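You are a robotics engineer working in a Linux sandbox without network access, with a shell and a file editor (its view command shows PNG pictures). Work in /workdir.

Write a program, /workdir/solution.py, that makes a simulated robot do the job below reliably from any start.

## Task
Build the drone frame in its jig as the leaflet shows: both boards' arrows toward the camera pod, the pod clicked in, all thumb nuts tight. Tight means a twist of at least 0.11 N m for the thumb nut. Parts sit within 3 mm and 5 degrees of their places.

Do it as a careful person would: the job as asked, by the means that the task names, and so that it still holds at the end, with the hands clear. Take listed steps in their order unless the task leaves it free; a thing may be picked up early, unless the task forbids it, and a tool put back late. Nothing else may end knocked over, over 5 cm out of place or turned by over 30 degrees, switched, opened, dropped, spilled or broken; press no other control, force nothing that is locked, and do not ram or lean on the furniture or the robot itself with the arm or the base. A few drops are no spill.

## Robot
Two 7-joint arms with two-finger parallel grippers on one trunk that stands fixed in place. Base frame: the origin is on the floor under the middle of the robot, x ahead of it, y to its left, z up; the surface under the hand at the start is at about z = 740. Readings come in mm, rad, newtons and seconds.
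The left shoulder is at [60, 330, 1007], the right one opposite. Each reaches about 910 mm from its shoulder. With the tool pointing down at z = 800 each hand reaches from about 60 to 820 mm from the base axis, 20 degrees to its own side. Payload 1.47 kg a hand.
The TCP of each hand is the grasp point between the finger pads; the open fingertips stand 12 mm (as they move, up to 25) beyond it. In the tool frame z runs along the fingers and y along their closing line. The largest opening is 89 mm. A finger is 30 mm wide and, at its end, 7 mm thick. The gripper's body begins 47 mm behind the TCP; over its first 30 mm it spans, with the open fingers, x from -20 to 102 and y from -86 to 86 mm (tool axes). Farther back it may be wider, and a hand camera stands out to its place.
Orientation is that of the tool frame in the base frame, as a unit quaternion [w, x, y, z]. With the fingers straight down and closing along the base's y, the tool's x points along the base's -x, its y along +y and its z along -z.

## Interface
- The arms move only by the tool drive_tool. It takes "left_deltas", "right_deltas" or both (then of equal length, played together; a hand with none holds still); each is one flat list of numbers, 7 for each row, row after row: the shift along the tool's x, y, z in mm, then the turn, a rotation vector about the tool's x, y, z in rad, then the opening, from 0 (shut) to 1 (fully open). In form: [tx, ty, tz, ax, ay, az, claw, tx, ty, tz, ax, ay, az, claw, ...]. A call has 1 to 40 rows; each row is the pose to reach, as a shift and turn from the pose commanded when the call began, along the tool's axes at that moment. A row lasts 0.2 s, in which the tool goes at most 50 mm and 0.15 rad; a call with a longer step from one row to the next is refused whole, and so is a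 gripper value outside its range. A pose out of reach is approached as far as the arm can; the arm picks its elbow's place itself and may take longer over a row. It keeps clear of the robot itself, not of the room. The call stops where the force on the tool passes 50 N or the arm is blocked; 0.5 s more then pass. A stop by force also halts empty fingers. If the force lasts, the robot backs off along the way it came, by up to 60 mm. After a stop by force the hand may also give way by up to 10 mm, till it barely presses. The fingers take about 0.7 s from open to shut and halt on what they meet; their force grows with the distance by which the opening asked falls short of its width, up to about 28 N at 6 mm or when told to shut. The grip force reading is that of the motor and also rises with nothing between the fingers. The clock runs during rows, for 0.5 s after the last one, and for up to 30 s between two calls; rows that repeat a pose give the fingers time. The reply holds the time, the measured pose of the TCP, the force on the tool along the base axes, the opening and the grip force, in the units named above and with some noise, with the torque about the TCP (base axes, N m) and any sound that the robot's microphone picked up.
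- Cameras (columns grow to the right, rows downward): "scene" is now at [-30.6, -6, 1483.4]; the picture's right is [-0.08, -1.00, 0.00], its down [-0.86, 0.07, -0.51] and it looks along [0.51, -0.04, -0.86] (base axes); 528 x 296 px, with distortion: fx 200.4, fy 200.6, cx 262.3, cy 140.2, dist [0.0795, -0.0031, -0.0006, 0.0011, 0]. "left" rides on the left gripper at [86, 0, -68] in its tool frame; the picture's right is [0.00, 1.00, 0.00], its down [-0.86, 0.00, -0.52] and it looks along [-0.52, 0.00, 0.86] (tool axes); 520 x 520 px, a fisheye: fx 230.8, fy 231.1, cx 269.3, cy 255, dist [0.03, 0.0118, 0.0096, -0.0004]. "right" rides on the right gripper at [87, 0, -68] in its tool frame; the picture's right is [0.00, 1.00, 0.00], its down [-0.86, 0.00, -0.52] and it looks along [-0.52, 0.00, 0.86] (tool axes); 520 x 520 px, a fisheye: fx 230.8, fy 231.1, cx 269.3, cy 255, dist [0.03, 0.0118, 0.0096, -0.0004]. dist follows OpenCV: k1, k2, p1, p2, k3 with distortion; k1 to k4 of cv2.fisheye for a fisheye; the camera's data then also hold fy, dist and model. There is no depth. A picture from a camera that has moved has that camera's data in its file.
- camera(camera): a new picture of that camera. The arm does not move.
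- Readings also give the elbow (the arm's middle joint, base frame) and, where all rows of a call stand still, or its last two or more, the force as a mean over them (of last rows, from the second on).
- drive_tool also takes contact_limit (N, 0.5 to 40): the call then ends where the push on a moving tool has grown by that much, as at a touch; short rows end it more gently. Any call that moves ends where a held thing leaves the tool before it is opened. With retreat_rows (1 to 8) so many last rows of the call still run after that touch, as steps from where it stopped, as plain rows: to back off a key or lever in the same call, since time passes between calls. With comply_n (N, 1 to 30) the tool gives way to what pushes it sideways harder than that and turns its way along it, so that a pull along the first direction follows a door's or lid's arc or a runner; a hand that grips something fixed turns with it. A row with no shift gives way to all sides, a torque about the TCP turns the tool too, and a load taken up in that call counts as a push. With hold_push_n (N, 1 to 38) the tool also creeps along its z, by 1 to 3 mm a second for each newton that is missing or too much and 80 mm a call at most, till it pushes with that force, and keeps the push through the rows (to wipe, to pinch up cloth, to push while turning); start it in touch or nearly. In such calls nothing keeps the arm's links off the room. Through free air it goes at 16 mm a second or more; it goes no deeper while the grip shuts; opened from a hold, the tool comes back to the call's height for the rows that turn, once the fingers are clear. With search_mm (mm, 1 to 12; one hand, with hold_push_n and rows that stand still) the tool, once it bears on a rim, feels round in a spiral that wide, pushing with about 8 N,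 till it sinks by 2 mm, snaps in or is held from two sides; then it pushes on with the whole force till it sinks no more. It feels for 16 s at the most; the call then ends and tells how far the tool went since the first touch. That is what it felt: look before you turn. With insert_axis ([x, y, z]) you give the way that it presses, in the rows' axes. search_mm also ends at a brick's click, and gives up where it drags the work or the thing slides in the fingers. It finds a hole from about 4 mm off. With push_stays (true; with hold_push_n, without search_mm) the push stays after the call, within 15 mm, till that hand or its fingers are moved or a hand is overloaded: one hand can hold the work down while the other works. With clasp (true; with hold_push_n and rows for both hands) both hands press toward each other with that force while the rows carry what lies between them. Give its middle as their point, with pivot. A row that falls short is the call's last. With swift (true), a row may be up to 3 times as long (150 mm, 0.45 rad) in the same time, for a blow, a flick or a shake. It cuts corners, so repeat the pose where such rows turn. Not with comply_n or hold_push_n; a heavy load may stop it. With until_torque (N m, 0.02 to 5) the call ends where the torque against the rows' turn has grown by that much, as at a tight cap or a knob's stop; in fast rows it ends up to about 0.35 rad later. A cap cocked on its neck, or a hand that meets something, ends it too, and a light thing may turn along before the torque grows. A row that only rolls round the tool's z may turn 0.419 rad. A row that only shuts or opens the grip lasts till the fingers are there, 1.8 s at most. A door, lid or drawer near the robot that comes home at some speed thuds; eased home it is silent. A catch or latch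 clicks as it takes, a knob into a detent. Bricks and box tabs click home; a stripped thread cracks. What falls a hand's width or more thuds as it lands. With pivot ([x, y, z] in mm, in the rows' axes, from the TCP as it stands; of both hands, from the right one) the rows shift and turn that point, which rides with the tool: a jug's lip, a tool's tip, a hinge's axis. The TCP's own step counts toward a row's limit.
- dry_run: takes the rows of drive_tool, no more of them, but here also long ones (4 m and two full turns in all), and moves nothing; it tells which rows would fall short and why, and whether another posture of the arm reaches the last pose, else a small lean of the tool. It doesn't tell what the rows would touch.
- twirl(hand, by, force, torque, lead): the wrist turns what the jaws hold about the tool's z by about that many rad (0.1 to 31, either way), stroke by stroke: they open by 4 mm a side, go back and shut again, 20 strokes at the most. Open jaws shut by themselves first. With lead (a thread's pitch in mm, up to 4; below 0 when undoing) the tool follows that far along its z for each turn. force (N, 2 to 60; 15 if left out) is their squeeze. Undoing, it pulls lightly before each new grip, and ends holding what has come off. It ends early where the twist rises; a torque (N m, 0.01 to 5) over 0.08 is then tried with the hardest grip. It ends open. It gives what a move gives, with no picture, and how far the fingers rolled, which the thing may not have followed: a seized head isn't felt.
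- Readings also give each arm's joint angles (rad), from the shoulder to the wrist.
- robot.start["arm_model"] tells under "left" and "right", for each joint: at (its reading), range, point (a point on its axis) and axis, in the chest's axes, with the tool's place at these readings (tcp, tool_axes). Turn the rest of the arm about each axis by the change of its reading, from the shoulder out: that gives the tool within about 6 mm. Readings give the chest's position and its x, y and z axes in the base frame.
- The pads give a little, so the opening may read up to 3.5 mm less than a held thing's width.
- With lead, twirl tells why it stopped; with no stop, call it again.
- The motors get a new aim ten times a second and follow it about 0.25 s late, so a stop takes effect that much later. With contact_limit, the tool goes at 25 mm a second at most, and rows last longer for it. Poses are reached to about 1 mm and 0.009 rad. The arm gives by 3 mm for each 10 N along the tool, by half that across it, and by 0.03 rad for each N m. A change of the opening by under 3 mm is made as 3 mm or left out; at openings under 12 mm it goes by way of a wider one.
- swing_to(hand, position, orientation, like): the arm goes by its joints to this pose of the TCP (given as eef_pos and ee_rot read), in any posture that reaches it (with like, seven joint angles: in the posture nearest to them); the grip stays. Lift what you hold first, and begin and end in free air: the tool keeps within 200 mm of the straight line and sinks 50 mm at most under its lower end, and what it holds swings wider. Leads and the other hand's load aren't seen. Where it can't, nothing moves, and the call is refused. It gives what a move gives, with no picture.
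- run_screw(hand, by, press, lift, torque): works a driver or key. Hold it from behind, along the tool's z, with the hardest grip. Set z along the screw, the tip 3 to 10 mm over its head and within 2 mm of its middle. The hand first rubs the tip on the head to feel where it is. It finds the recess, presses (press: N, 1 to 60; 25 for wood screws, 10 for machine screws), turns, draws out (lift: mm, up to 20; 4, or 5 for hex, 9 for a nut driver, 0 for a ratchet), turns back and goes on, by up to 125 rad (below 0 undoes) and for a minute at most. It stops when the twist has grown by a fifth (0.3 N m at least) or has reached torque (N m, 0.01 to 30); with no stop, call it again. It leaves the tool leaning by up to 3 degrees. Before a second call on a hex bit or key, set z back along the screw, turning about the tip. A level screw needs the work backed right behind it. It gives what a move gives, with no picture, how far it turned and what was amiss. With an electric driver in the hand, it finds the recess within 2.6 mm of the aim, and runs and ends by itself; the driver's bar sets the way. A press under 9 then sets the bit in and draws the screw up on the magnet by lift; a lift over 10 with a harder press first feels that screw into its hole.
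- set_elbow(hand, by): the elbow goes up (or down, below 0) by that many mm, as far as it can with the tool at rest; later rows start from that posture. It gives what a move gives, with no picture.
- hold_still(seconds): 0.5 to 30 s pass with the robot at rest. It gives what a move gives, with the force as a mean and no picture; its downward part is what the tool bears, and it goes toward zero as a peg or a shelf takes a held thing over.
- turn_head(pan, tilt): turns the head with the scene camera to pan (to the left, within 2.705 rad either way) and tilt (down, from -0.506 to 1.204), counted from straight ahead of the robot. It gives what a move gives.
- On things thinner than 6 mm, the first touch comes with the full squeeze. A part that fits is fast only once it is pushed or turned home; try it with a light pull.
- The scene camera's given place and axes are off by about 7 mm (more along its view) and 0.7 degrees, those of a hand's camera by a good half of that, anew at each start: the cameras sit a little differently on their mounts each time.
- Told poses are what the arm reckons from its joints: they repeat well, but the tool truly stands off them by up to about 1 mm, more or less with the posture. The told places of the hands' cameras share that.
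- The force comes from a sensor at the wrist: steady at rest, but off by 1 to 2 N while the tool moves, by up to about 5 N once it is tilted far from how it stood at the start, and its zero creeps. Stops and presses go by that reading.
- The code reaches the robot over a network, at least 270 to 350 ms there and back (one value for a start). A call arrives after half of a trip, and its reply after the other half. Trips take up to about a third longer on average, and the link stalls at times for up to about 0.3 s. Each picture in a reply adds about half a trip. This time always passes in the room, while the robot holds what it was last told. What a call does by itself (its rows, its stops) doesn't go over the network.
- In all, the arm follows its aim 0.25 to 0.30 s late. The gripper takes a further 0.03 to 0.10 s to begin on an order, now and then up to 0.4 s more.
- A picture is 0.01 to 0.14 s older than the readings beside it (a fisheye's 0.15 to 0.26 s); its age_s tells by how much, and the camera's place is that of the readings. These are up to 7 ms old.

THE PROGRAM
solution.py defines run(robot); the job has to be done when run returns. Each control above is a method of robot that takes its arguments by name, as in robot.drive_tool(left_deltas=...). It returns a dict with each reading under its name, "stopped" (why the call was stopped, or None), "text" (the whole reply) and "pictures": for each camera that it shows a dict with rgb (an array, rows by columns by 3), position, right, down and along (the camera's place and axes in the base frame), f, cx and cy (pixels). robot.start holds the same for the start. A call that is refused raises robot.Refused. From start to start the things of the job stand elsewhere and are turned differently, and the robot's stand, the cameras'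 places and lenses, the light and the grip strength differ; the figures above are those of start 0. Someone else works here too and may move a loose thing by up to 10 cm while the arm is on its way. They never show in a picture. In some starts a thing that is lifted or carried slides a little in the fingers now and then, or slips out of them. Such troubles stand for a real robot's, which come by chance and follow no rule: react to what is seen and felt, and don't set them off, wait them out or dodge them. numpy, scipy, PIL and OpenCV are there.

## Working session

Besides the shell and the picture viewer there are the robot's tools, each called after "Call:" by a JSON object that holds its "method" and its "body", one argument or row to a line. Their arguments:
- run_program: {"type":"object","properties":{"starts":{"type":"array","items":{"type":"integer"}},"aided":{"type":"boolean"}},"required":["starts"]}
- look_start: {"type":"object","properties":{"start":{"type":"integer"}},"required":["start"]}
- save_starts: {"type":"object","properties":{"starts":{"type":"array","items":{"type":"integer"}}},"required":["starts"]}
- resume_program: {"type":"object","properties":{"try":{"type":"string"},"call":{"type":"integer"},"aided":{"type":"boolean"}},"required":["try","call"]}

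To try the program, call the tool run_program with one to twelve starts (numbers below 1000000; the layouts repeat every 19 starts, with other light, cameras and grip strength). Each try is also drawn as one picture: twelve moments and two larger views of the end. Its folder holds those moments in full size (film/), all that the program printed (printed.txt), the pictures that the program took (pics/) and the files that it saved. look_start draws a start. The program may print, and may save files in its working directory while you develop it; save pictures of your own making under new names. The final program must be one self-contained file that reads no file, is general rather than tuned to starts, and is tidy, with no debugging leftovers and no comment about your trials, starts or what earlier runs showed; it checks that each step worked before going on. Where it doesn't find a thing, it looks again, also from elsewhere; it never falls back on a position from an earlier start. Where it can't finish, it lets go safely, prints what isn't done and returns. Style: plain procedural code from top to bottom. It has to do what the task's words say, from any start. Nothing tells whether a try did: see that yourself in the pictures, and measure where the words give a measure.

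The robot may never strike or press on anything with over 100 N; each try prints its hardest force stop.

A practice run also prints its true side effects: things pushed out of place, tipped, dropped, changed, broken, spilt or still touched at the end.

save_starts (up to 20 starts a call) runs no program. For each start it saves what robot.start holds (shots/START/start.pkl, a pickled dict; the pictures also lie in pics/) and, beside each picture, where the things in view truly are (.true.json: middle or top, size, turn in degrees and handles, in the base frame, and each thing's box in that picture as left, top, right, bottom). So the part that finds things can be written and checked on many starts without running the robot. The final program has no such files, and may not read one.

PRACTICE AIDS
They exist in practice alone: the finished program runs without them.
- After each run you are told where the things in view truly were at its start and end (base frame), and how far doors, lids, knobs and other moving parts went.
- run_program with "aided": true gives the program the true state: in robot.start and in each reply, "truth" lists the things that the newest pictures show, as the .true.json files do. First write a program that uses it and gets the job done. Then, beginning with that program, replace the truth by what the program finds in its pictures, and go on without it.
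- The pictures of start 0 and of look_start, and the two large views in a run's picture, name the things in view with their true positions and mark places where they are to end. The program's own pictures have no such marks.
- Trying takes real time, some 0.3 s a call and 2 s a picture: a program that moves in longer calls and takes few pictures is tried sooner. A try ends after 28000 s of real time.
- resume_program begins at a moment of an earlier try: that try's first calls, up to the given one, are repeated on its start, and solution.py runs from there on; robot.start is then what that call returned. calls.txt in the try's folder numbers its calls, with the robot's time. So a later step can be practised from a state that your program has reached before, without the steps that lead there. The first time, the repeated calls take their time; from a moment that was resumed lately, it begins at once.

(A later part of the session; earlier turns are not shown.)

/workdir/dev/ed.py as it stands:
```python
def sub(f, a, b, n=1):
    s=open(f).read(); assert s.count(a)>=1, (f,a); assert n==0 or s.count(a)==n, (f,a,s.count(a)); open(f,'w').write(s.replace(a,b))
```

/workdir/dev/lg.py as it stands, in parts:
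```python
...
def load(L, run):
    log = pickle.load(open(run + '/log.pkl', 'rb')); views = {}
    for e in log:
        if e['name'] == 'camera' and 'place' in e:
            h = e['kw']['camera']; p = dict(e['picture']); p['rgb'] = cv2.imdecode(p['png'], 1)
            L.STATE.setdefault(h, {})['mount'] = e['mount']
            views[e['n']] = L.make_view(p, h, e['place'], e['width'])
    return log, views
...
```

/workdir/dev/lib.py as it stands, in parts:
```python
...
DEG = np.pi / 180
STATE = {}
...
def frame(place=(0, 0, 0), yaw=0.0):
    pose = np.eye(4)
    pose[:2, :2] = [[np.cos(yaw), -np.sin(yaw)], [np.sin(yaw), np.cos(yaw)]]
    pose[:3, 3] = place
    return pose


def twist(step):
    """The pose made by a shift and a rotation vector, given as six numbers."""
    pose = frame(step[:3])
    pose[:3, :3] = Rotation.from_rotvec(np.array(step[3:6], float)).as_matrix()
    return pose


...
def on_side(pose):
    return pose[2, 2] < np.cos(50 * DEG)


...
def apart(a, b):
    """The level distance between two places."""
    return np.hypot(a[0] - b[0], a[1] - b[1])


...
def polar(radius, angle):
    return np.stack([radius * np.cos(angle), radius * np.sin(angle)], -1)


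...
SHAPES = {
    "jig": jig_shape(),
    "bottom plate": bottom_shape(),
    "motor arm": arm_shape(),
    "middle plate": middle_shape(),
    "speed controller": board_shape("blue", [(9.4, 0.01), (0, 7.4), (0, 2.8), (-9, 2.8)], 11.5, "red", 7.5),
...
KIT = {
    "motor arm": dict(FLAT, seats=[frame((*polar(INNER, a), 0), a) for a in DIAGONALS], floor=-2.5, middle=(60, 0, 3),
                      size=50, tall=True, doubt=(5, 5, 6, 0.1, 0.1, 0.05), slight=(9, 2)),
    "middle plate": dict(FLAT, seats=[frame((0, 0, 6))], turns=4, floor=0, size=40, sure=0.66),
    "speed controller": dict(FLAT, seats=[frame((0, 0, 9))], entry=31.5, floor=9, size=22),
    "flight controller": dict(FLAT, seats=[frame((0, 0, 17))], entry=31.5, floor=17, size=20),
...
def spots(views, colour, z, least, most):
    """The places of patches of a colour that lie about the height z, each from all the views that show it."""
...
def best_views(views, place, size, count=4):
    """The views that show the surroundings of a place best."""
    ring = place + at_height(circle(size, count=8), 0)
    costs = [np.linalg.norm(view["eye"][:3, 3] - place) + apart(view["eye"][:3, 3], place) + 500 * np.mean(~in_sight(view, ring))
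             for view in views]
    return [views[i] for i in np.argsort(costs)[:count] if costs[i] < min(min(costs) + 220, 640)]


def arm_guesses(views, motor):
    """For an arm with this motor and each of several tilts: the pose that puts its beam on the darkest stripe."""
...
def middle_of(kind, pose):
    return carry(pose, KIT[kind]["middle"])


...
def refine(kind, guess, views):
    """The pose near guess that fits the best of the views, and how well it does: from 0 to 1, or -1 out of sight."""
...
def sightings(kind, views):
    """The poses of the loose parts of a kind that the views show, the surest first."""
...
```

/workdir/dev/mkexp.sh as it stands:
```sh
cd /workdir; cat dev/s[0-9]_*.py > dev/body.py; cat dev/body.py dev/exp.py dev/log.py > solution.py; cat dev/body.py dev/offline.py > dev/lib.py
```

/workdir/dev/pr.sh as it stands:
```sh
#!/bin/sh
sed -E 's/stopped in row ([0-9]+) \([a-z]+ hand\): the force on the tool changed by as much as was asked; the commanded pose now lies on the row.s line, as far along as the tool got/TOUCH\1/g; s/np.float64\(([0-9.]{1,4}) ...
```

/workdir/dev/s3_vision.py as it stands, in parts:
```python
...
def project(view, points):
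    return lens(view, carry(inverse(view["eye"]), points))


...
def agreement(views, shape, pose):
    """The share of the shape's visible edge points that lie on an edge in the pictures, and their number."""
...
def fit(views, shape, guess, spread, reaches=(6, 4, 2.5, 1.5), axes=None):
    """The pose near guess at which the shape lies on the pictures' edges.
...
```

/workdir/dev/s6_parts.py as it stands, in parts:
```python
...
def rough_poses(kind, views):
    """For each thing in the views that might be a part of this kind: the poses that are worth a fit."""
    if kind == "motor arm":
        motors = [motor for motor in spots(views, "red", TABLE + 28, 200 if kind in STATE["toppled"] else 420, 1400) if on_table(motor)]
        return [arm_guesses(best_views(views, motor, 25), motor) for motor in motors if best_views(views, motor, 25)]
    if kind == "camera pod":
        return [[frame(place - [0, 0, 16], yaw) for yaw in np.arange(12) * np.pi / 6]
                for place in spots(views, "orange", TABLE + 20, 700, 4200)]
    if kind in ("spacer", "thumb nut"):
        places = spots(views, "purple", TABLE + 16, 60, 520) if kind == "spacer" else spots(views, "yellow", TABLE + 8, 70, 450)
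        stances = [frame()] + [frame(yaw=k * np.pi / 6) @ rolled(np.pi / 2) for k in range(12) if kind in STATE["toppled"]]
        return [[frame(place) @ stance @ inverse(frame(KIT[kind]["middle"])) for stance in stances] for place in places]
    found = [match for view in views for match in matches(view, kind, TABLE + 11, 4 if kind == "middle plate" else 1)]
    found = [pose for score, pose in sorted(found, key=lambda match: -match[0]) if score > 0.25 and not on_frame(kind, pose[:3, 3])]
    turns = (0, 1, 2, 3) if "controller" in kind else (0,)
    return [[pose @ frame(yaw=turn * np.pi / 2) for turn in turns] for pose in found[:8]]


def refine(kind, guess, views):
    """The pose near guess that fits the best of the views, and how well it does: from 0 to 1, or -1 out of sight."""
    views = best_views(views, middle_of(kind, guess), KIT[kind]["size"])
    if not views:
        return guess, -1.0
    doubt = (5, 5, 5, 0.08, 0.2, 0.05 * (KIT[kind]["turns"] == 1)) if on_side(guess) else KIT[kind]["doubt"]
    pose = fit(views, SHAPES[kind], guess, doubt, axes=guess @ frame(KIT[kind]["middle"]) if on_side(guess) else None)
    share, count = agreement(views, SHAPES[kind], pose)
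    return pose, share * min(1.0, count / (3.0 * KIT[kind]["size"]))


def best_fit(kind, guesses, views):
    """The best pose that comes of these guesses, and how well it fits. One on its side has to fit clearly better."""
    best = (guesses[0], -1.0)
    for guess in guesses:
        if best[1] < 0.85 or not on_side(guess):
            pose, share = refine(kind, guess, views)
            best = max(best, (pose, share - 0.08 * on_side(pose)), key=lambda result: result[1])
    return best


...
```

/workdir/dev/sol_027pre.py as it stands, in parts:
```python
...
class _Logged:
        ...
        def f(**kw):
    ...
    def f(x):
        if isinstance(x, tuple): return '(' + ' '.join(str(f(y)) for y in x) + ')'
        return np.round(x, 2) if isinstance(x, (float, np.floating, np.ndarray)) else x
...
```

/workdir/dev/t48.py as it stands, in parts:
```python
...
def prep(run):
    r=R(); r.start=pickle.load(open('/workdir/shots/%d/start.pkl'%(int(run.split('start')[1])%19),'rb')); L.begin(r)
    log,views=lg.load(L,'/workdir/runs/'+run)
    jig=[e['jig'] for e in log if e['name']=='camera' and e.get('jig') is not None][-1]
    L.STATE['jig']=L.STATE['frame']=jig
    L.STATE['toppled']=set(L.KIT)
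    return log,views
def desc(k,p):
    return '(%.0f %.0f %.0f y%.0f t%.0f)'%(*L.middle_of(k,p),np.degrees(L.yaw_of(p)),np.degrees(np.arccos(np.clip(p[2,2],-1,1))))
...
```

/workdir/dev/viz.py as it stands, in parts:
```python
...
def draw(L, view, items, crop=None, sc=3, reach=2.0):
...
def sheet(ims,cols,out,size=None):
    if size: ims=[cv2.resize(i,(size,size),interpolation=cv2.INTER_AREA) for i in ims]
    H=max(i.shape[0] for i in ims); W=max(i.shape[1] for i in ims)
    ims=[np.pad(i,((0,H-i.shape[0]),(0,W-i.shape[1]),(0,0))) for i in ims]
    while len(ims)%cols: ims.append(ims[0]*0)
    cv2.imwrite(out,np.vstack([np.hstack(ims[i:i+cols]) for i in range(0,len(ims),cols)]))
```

```bash
cd /workdir/dev; cat > t50.py <<'E'
from t48 import *
log,views=prep('026_start0')
vs=[views[246]]
ms=L.spots(vs,'red',L.TABLE+28,200,1400); print(ms)
for m in ms:
  if L.apart(m,(620,200))<60:
    for g in L.arm_guesses(vs,m):
        p,s=L.refine('motor arm',g,vs)
        print('  ',desc('motor arm',g),desc('motor arm',p),round(s,2), round(p[2,1],2))
cases=[('026_start0',(221,224),'flight controller',(378,-147,750)),('026_start5',(212,215),'flight controller',(556,-259,757)),('026_start1',(303,306),'middle plate',(454,44,762)),('026_start3',(317,320),'middle plate',(408,75,760)),('026_start3',(215,218),'camera pod',(427,-92,772)),('026_start0',(203,206),'camera pod',(394,-190,772)),('026_start1',(190,193),'camera pod',(536,-450,772)),('026_start5',(194,197),'camera pod',(609,-300,772))]
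ims=[]
for run,ns,k,c in cases:
    log,views=prep(run)
    for group in [[n] for n in ns]+[list(ns)]*(len(ns)>1):
        vs=[views[n] for n in group]; t=time.time()
        ps=L.sightings(k,vs); p=min(ps,key=lambda p:L.apart(L.middle_of(k,p),c),default=None)
        print(run,group,k,c,[(desc(k,q),float(round(L.agreement(vs,L.SHAPES[k],q)[0],2))) for q in ps],'%.1fs'%(time.time()-t))
        if len(group)==1:
            if p is not None: ims.append(viz.draw(L,vs[0],[(k,p)],crop=160,sc=2))
            else:
                q=np.clip(L.project(vs[0],np.array(c,float)),80,440).astype(int)
                ims.append(np.clip(vs[0]['rgb'],0,255).astype(np.uint8)[q[1]-80:q[1]+80,q[0]-80:q[0]+80,::-1])
viz.sheet(ims,4,'/workdir/tmp/a.png',320)
E
OMP_NUM_THREADS=1 python t50.py
```

```text
[array([614.95, 184.45, 768.  ]), array([510.98, 197.97, 768.  ]), array([511.19, 311.25, 768.  ])]
   (587 230 752 y-58 t0) (586 227 745 y-61 t3) 0.46 -0.01
   (588 228 747 y-58 t6) (585 227 746 y-61 t5) 0.46 0.03
   (588 232 758 y-60 t6) (589 230 753 y-60 t10) 0.28 -0.01
   (587 233 763 y-60 t12) (589 230 761 y-60 t17) 0.3 0.03
   (586 230 753 y-64 t22) (584 230 752 y-66 t22) 0.48 -0.37
   (588 231 753 y-54 t22) (589 229 747 y-55 t23) 0.34 0.38
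   (595 232 754 y-50 t90) (594 231 752 y-52 t93) 0.31 1.0
   (583 225 754 y-70 t90) (585 225 751 y-69 t92) 0.46 -1.0
   (593 231 762 y-48 t90) (592 231 761 y-49 t92) 0.4 1.0
   (583 225 762 y-70 t90) (585 225 758 y-69 t92) 0.47 -1.0
   (594 231 749 y-50 t70) (594 231 749 y-51 t72) 0.38 0.95
   (583 224 749 y-68 t70) (583 224 745 y-68 t76) 0.46 -0.97
   (593 231 764 y-50 t120) (594 230 757 y-50 t120) 0.38 0.87
   (584 225 764 y-68 t120) (583 225 757 y-68 t111) 0.41 -0.93
   (593 230 771 y-52 t135) (595 227 764 y-52 t138) 0.37 0.67
   (585 225 771 y-66 t135) (587 223 763 y-63 t130) 0.47 -0.76
026_start0 [221] flight controller (378, -147, 750) [('(378 -147 744 y30 t0)', 0.74)] 0.5s
026_start0 [224] flight controller (378, -147, 750) [] 0.5s
026_start0 [221, 224] flight controller (378, -147, 750) [('(378 -147 745 y33 t0)', 0.65)] 1.1s
026_start5 [212] flight controller (556, -259, 757) [('(556 -258 747 y93 t0)', 0.69)] 0.5s
026_start5 [215] flight controller (556, -259, 757) [] 0.4s
026_start5 [212, 215] flight controller (556, -259, 757) [] 1.1s
026_start1 [303] middle plate (454, 44, 762) [('(454 43 762 y80 t8)', 0.83)] 0.3s
026_start1 [306] middle plate (454, 44, 762) [] 0.2s
026_start1 [303, 306] middle plate (454, 44, 762) [('(454 43 762 y80 t10)', 0.76)] 0.6s
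026_start3 [317] middle plate (408, 75, 760) [('(408 75 762 y-0 t7)', 0.92)] 0.3s
026_start3 [320] middle plate (408, 75, 760) [('(407 75 760 y-0 t7)', 0.84)] 0.3s
026_start3 [317, 320] middle plate (408, 75, 760) [('(407 75 762 y-0 t8)', 0.84)] 0.6s
026_start3 [215] camera pod (427, -92, 772) [('(427 -91 769 y117 t5)', 0.9)] 0.2s
026_start3 [218] camera pod (427, -92, 772) [('(426 -92 770 y118 t6)', 0.95)] 0.2s
026_start3 [215, 218] camera pod (427, -92, 772) [('(427 -91 769 y118 t5)', 0.93)] 0.4s
026_start0 [203] camera pod (394, -190, 772) [('(387 -248 765 y-54 t0)', 0.97)] 0.2s
026_start0 [206] camera pod (394, -190, 772) [('(387 -249 765 y-54 t0)', 0.91)] 0.2s
026_start0 [203, 206] camera pod (394, -190, 772) [('(387 -249 764 y-54 t0)', 0.92)] 0.4s
026_start1 [190] camera pod (536, -450, 772) [] 0.2s
026_start1 [193] camera pod (536, -450, 772) [] 0.2s
026_start1 [190, 193] camera pod (536, -450, 772) [] 0.4s
026_start5 [194] camera pod (609, -300, 772) [('(609 -295 763 y-95 t0)', 0.83)] 0.2s
026_start5 [197] camera pod (609, -300, 772) [('(609 -295 761 y-95 t0)', 0.85)] 0.2s
026_start5 [194, 197] camera pod (609, -300, 772) [('(609 -295 762 y-95 t0)', 0.85)] 0.4s
```

View /workdir/tmp/a.png

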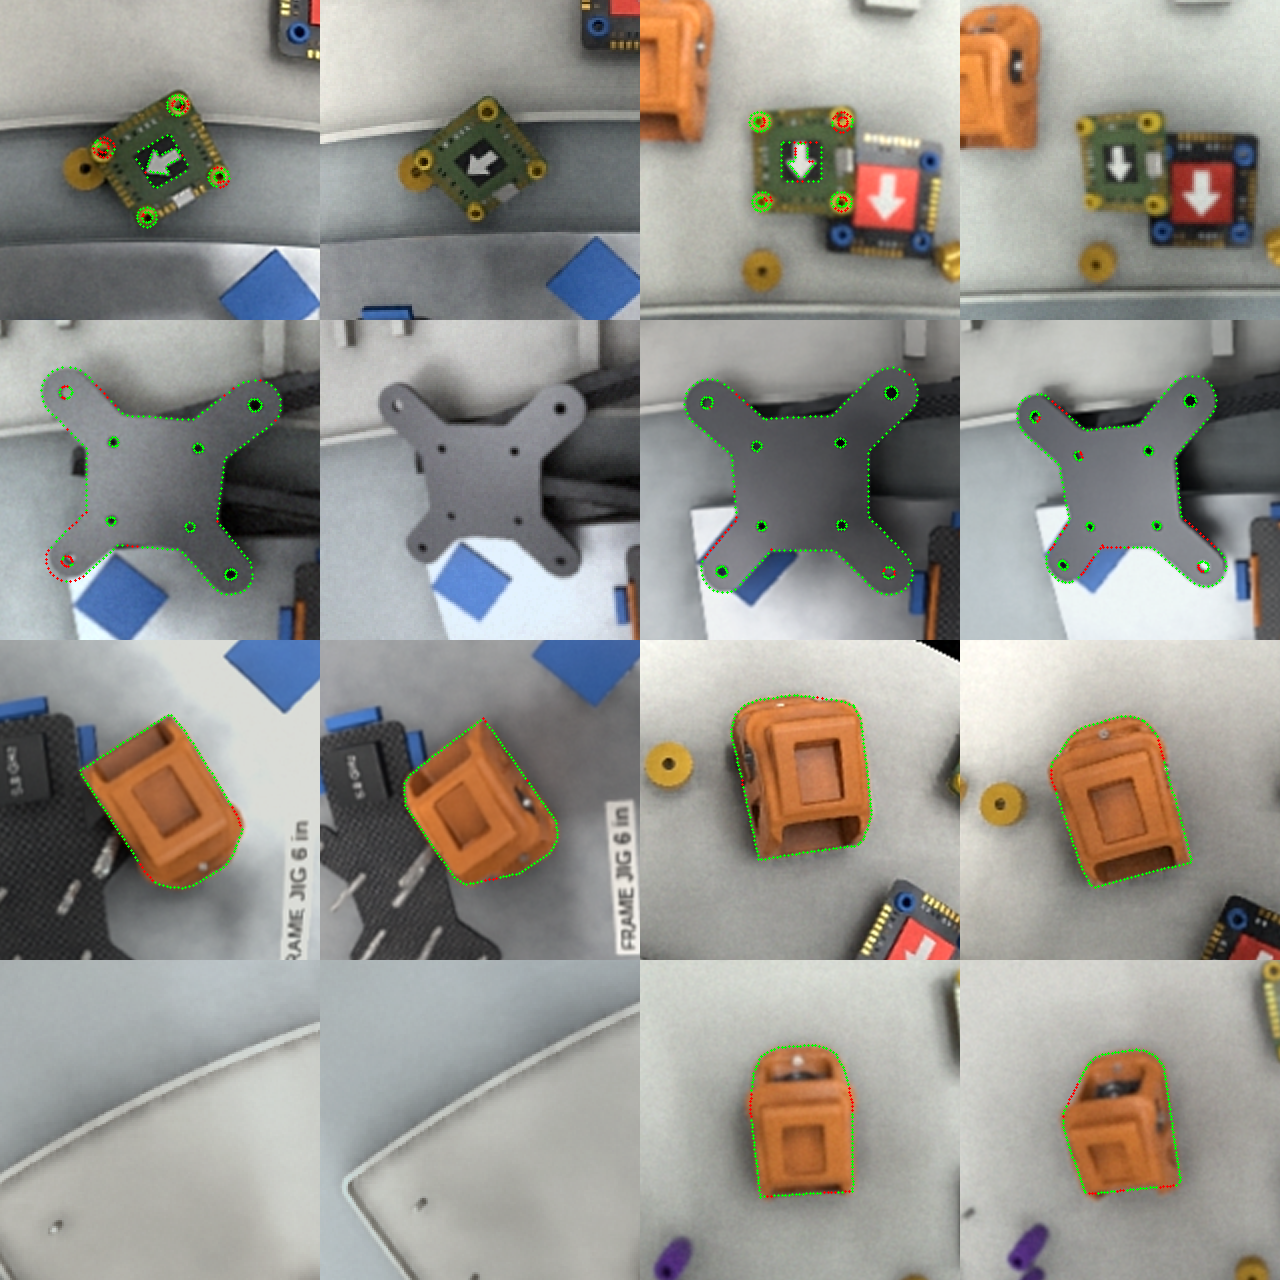

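```bash
cd /workdir/dev; python - <<'E'
from ed import sub
sub('s6_parts.py', '''    turns = (0, 1, 2, 3) if "controller" in kind else (0,)
    return [[pose @ frame(yaw=turn * np.pi / 2) for turn in turns] for pose in found[:8]]
''', '''    turns = (0, 1, 2, 3) if "controller" in kind else (0,)
    stances = [frame()] + [twist([0, 0, 0, *polar(15 * DEG, k * np.pi / 3), 0]) for k in range(6) if kind in STATE["toppled"]]
    return [[pose @ stance @ frame(yaw=turn * np.pi / 2) for stance in stances for turn in turns] for pose in found[:8]]


def upset(kind, pose):
    """Whether a part is tilted by more than it would be in its tray or rack."""
    return pose[2, 2] < np.cos((30 if kind == "motor arm" else 9) * DEG)
''')
sub('s6_parts.py', '''    doubt = (5, 5, 5, 0.08, 0.2, 0.05 * (KIT[kind]["turns"] == 1)) if on_side(guess) else KIT[kind]["doubt"]
    pose = fit(views, SHAPES[kind], guess, doubt, axes=guess @ frame(KIT[kind]["middle"]) if on_side(guess) else None)
''', '''    if upset(kind, guess):
        doubt = (5, 5, 6, 0.12, 0.16, KIT[kind]["doubt"][5])
        pose = fit(views, SHAPES[kind], guess, doubt, (9, 6, 4, 2.5, 1.5)[KIT[kind]["size"] < 30:], guess @ frame(KIT[kind]["middle"]))
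    else:
        pose = fit(views, SHAPES[kind], guess, KIT[kind]["doubt"])
''')
sub('s6_parts.py', '''One on its side has to fit clearly better."""''', '''An upset one has to fit clearly better."""''')
sub('s6_parts.py', '''or not on_side(guess):''', '''or not upset(kind, guess):''')
sub('s6_parts.py', '''share - 0.08 * on_side(pose))''', '''share - 0.08 * upset(kind, guess))''')
E
sh mkexp.sh; OMP_NUM_THREADS=1 python t50.py | tail -24 | head -15; OMP_NUM_THREADS=1 python t48.py | sed 's/np.float64//g' | cut -c1-260; python - <<'E'
import pickle
log=pickle.load(open('/workdir/runs/026_start1/log.pkl','rb'))
for e in log:
    if e['name']=='camera':
        for x in e['reply'].get('truth',[]):
            if 'pod' in x['name'] and 'mount' not in x['name']: print(e['n'],x['name'],x['centre'],x.get('tilt'))
E
```

```text
026_start0 [221] flight controller (378, -147, 750) [('(379 -148 750 y32 t20)', 0.99)] 0.7s
026_start0 [224] flight controller (378, -147, 750) [('(378 -148 749 y32 t20)', 0.98)] 0.6s
026_start0 [221, 224] flight controller (378, -147, 750) [('(379 -148 749 y32 t20)', 0.99)] 1.0s
026_start5 [212] flight controller (556, -259, 757) [('(556 -259 755 y93 t24)', 0.95)] 0.5s
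026_start5 [215] flight controller (556, -259, 757) [('(555 -259 756 y93 t24)', 0.93)] 0.6s
026_start5 [212, 215] flight controller (556, -259, 757) [('(556 -259 756 y93 t24)', 0.93)] 1.1s
026_start1 [303] middle plate (454, 44, 762) [('(454 43 763 y81 t12)', 0.92)] 0.7s
026_start1 [306] middle plate (454, 44, 762) [('(453 43 761 y81 t12)', 0.91)] 0.7s
026_start1 [303, 306] middle plate (454, 44, 762) [('(454 43 763 y81 t13)', 0.88)] 1.8s
026_start3 [317] middle plate (408, 75, 760) [('(408 75 762 y-0 t7)', 0.92)] 0.5s
026_start3 [320] middle plate (408, 75, 760) [('(407 75 760 y-0 t7)', 0.84)] 0.7s
026_start3 [317, 320] middle plate (408, 75, 760) [('(407 75 762 y-0 t8)', 0.84)] 1.7s
026_start3 [215] camera pod (427, -92, 772) [('(427 -91 769 y117 t5)', 0.9)] 0.2s
026_start3 [218] camera pod (427, -92, 772) [('(426 -92 770 y118 t6)', 0.95)] 0.2s
026_start3 [215, 218] camera pod (427, -92, 772) [('(427 -91 769 y118 t5)', 0.93)] 0.4s
026_start0 [243] motor arm (598, 230, 751) [('(459 198 758 y0 t0)', (0.92)), ('(584 223 750 y-64 t92)', (0.91))] 0.9s
026_start0 [246] motor arm (598, 230, 751) [('(459 198 758 y0 t0)', (0.72)), ('(584 221 751 y-65 t92)', (0.96))] 1.3s
026_start0 [243, 246] motor arm (598, 230, 751) [('(459 198 758 y0 t0)', (0.83)), ('(583 224 752 y-65 t92)', (0.82))] 2.6s
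026_start3 [243] motor arm (467, 121, 751) [('(467 108 756 y8 t124)', (0.93))] 0.4s
026_start3 [246] motor arm (467, 121, 751) [('(647 143 742 y108 t0)', (0.9)), ('(464 108 756 y8 t126)', (0.91))] 0.9s
026_start3 [243, 246] motor arm (467, 121, 751) [('(647 143 742 y108 t0)', (0.92)), ('(467 108 758 y8 t125)', (0.85))] 2.1s
026_start0 [129] spacer (518, -250, 751) [('(555 -153 755 y-0 t0)', (0.93)), ('(492 -100 757 y-0 t0)', (0.95)), ('(517 -250 754 y7 t97)', (1.0))] 0.1s
026_start0 [132] spacer (518, -250, 751) [('(492 -100 757 y-0 t0)', (0.95)), ('(555 -153 756 y-0 t0)', (0.95)), ('(517 -250 754 y7 t97)', (1.0))] 0.1s
026_start0 [129, 132] spacer (518, -250, 751) [('(492 -101 758 y-0 t0)', (0.97)), ('(555 -153 755 y-0 t0)', (0.94)), ('(517 -252 757 y-174 t90)', (0.86))] 0.5s
026_start5 [74] spacer (759, -189, 745) [('(679 -232 756 y0 t0)', (0.95)), ('(683 -336 755 y0 t0)', (0.89)), ('(759 -185 753 y158 t90)', (0.81))] 0.3s
026_start5 [77] spacer (759, -189, 745) [('(802 -354 755 y-0 t0)', (0.95)), ('(681 -335 755 y-0 t0)', (0.92)), ('(678 -231 756 y-0 t0)', (0.91)), ('(760 -187 755 y158 t90)', (0.84))] 0.3s
026_start5 [74, 77] spacer (759, -189, 745) [('(804 -369 741 y0 t0)', (0.93)), ('(685 -330 760 y-0 t0)', (0.85)), ('(681 -229 761 y-0 t0)', (0.85)), ('(759 -188 746 y-22 t90)', (0.87))] 0.8s
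022_start53 [74] motor arm (701, 54, 751) [('(709 147 752 y163 t6)', (0.88)), ('(690 274 752 y175 t3)', (0.79)), ('(704 38 748 y12 t90)', (0.92)), ('(609 213 757 y-1 t0)', (0.71))] 1.9s
026_start0 [176] thumb nut (451, -232, 753) [('(424 -231 748 y0 t0)', (1.0)), ('(453 -233 751 y60 t92)', (0.9)), ('(405 -145 748 y-0 t0)', (0.75))] 0.7s
026_start0 [179] thumb nut (451, -232, 753) [('(405 -145 747 y-0 t0)', (0.96)), ('(454 -233 750 y61 t93)', (1.0)), ('(425 -231 749 y-0 t0)', (0.85)), ('(252 -242 748 y-0 t0)', (0.81)), ('(304 -283 747 y2 t86)', (0.72))] 1.1s
026_start0 [176, 179] thumb nut (451, -232, 753) [('(423 -231 752 y0 t0)', (0.92)), ('(452 -232 754 y60 t92)', (0.95)), ('(405 -145 747 y-0 t0)', (0.87)), ('(252 -242 748 y-0 t0)', (0.81)), ('(304 -283 747 y2 t86)', (0.72))] 1.6s
026_start3 [176] thumb nut (587, -187, 747) [('(479 -233 748 y-0 t0)', (1.0)), ('(446 -341 748 y0 t0)', (1.0))] 0.4s
026_start3 [179] thumb nut (587, -187, 747) [('(479 -233 748 y-0 t0)', (1.0)), ('(446 -341 748 y0 t0)', (1.0))] 0.4s
026_start3 [176, 179] thumb nut (587, -187, 747) [('(479 -234 747 y-0 t0)', (1.0)), ('(446 -342 748 y0 t0)', (1.0))] 0.7s
026_start3 [197] thumb nut (587, -187, 747) [('(477 -231 748 y-0 t0)', (1.0)), ('(620 -188 747 y-0 t0)', (1.0)), ('(588 -187 747 y32 t84)', (1.0))] 0.3s
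026_start3 [200] thumb nut (587, -187, 747) [('(478 -231 747 y0 t0)', (1.0)), ('(619 -188 747 y-0 t0)', (1.0)), ('(587 -187 747 y36 t90)', (0.95)), ('(399 -340 748 y0 t0)', (0.74))] 0.6s
026_start3 [197, 200] thumb nut (587, -187, 747) [('(477 -232 750 y-0 t0)', (1.0)), ('(624 -186 744 y-0 t0)', (1.0)), ('(587 -187 747 y34 t85)', (0.96)), ('(399 -339 749 y-0 t0)', (0.71))] 1.3s
026_start5 [176] thumb nut (493, -224, 753) [('(569 -212 747 y180 t88)', (0.9)), ('(489 -222 748 y-62 t92)', (0.87)), ('(597 -81 748 y127 t91)', (0.78))] 0.9s
026_start5 [179] thumb nut (493, -224, 753) [('(569 -211 747 y0 t0)', (1.0)), ('(489 -219 748 y102 t90)', (0.84))] 1.4s
026_start5 [176, 179] thumb nut (493, -224, 753) [('(569 -215 752 y0 t0)', (0.85)), ('(492 -224 754 y-64 t93)', (0.88)), ('(597 -81 749 y-148 t87)', (0.78))] 3.1s
63 camera pod [536.0, -490.0, 762.0] 3
66 camera pod [536.0, -490.0, 762.0] 3
74 camera pod [536.0, -490.0, 762.0] 3
77 camera pod [536.0, -490.0, 762.0] 3
78 camera pod [536.0, -490.0, 762.0] 3
81 camera pod [536.0, -490.0, 762.0] 3
84 camera pod [536.0, -490.0, 762.0] 3
92 camera pod [536.0, -490.0, 762.0] 3
95 camera pod [536.0, -490.0, 762.0] 3
96 camera pod [536.0, -490.0, 762.0] 3
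99 camera pod [536.0, -490.0, 762.0] 3
110 camera pod [536.0, -490.0, 762.0] 3
113 camera pod [536.0, -490.0, 762.0] 3
114 camera pod [536.0, -490.0, 762.0] 3
117 camera pod [536.0, -490.0, 762.0] 3
120 camera pod [536.0, -490.0, 762.0] 3
129 camera pod [536.0, -490.0, 762.0] 3
132 camera pod [536.0, -490.0, 762.0] 3
133 camera pod [536.0, -490.0, 762.0] 3
139 camera pod [536.0, -490.0, 762.0] 3
147 camera pod [536.0, -490.0, 762.0] 3
150 camera pod [536.0, -490.0, 762.0] 3
151 camera pod [536.0, -490.0, 762.0] 3
154 camera pod [536.0, -490.0, 762.0] 3
157 camera pod [536.0, -490.0, 762.0] 3
175 camera pod [536.0, -490.0, 762.0] 3
179 camera pod [536.0, -490.0, 762.0] 3
182 camera pod [536.0, -490.0, 762.0] 3
190 camera pod [501.0, -325.0, 769.0] 68
197 camera pod [501.0, -325.0, 769.0] 68
200 camera pod [501.0, -325.0, 769.0] 68
216 camera pod [501.0, -325.0, 769.0] 68
219 camera pod [501.0, -325.0, 769.0] 68
227 camera pod [501.0, -325.0, 769.0] 68
230 camera pod [501.0, -325.0, 769.0] 68
231 camera pod [501.0, -325.0, 769.0] 68
234 camera pod [501.0, -325.0, 769.0] 68
237 camera pod [501.0, -325.0, 769.0] 68
245 camera pod [501.0, -325.0, 769.0] 68
248 camera pod [501.0, -325.0, 769.0] 68
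249 camera pod [501.0, -325.0, 769.0] 68
252 camera pod [501.0, -325.0, 769.0] 68
255 camera pod [501.0, -325.0, 769.0] 68
272 camera pod [501.0, -325.0, 769.0] 68
275 camera pod [501.0, -325.0, 769.0] 68
285 camera pod [501.0, -325.0, 769.0] 68
288 camera pod [501.0, -325.0, 769.0] 68
289 camera pod [501.0, -325.0, 769.0] 68
292 camera pod [501.0, -325.0, 769.0] 68
295 camera pod [501.0, -325.0, 769.0] 68
316 camera pod [501.0, -325.0, 769.0] 68
319 camera pod [501.0, -325.0, 769.0] 68
```

```bash
cd /workdir/dev; cat > t51.py <<'E'
from t48 import *
log,views=prep('026_start1')
c=np.array([501,-325,769.])
vs=L.best_views([v for n,v in views.items() if n>=190],c,25,4)
k='camera pod'
from scipy.spatial import ConvexHull
pts=L.SHAPES[k]['solids'][0][0]; h=ConvexHull(pts)
faces={}
for eq,s in zip(h.equations,h.simplices):
    a=np.linalg.norm(np.cross(pts[s[1]]-pts[s[0]],pts[s[2]]-pts[s[0]]))/2
    key=tuple(np.round(eq[:3]*5)/5); faces[key]=faces.get(key,0)+a
for key,a in sorted(faces.items(),key=lambda f:-f[1])[:14]: print(np.array(key),round(a))
res=[]
for st in [(90,0),(-90,0),(0,70),(0,-70),(0,110),(0,-110),(0,150),(0,-150)]:
    for yaw in np.arange(12)*np.pi/6:
        g=L.frame(c,yaw)@L.twist([0,0,0,st[0]*L.DEG,st[1]*L.DEG,0])@L.frame((0,0,-18))
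        p,s=L.refine(k,g,vs); res.append((s,st,round(np.degrees(yaw)),p))
res.sort(key=lambda r:-r[0])
for s,st,y,p in res[:8]: print(round(s,2),st,y,desc(k,p),p[2,:3])
viz.sheet([viz.draw(L,v,[(k,res[0][3])],crop=130,sc=3) for v in vs],4,'/workdir/tmp/a.png')
E
OMP_NUM_THREADS=1 python t51.py
```

```text
[-0.2 -0.  -1. ] 1520
[0. 1. 0.] 935
[ 0. -1.  0.] 935
[1.  0.  0.4] 634
[-0.4  0.   1. ] 508
[-1.  -0.   0.4] 304
[-1.   0.   0.2] 293
[-0.8  0.   0.4] 281
[-0.   0.4 -1. ] 219
[-0.  -0.4 -1. ] 219
[0.6 0.  0.8] 211
[-0.  -1.   0.2] 210
[-0.   1.   0.2] 210
[-0.8  0.   0.6] 168
0.69 (90, 0) 120 (499 -328 766 y127 t68) [0.05 0.92 0.38]
0.52 (90, 0) 150 (499 -329 767 y129 t70) [0.03 0.94 0.34]
0.41 (0, -70) 210 (501 -328 766 y167 t73) [0.9  0.31 0.3 ]
0.38 (-90, 0) 210 (501 -324 766 y-164 t105) [-0.29 -0.92 -0.26]
0.35 (-90, 0) 330 (499 -329 770 y-37 t78) [-0.12 -0.97  0.21]
0.32 (-90, 0) 300 (499 -325 771 y-47 t96) [ 0.02 -0.99 -0.11]
0.3 (90, 0) 30 (502 -324 765 y14 t96) [ 0.25  0.96 -0.11]
0.3 (90, 0) 240 (503 -325 768 y-114 t88) [0.01 1.   0.04]
```

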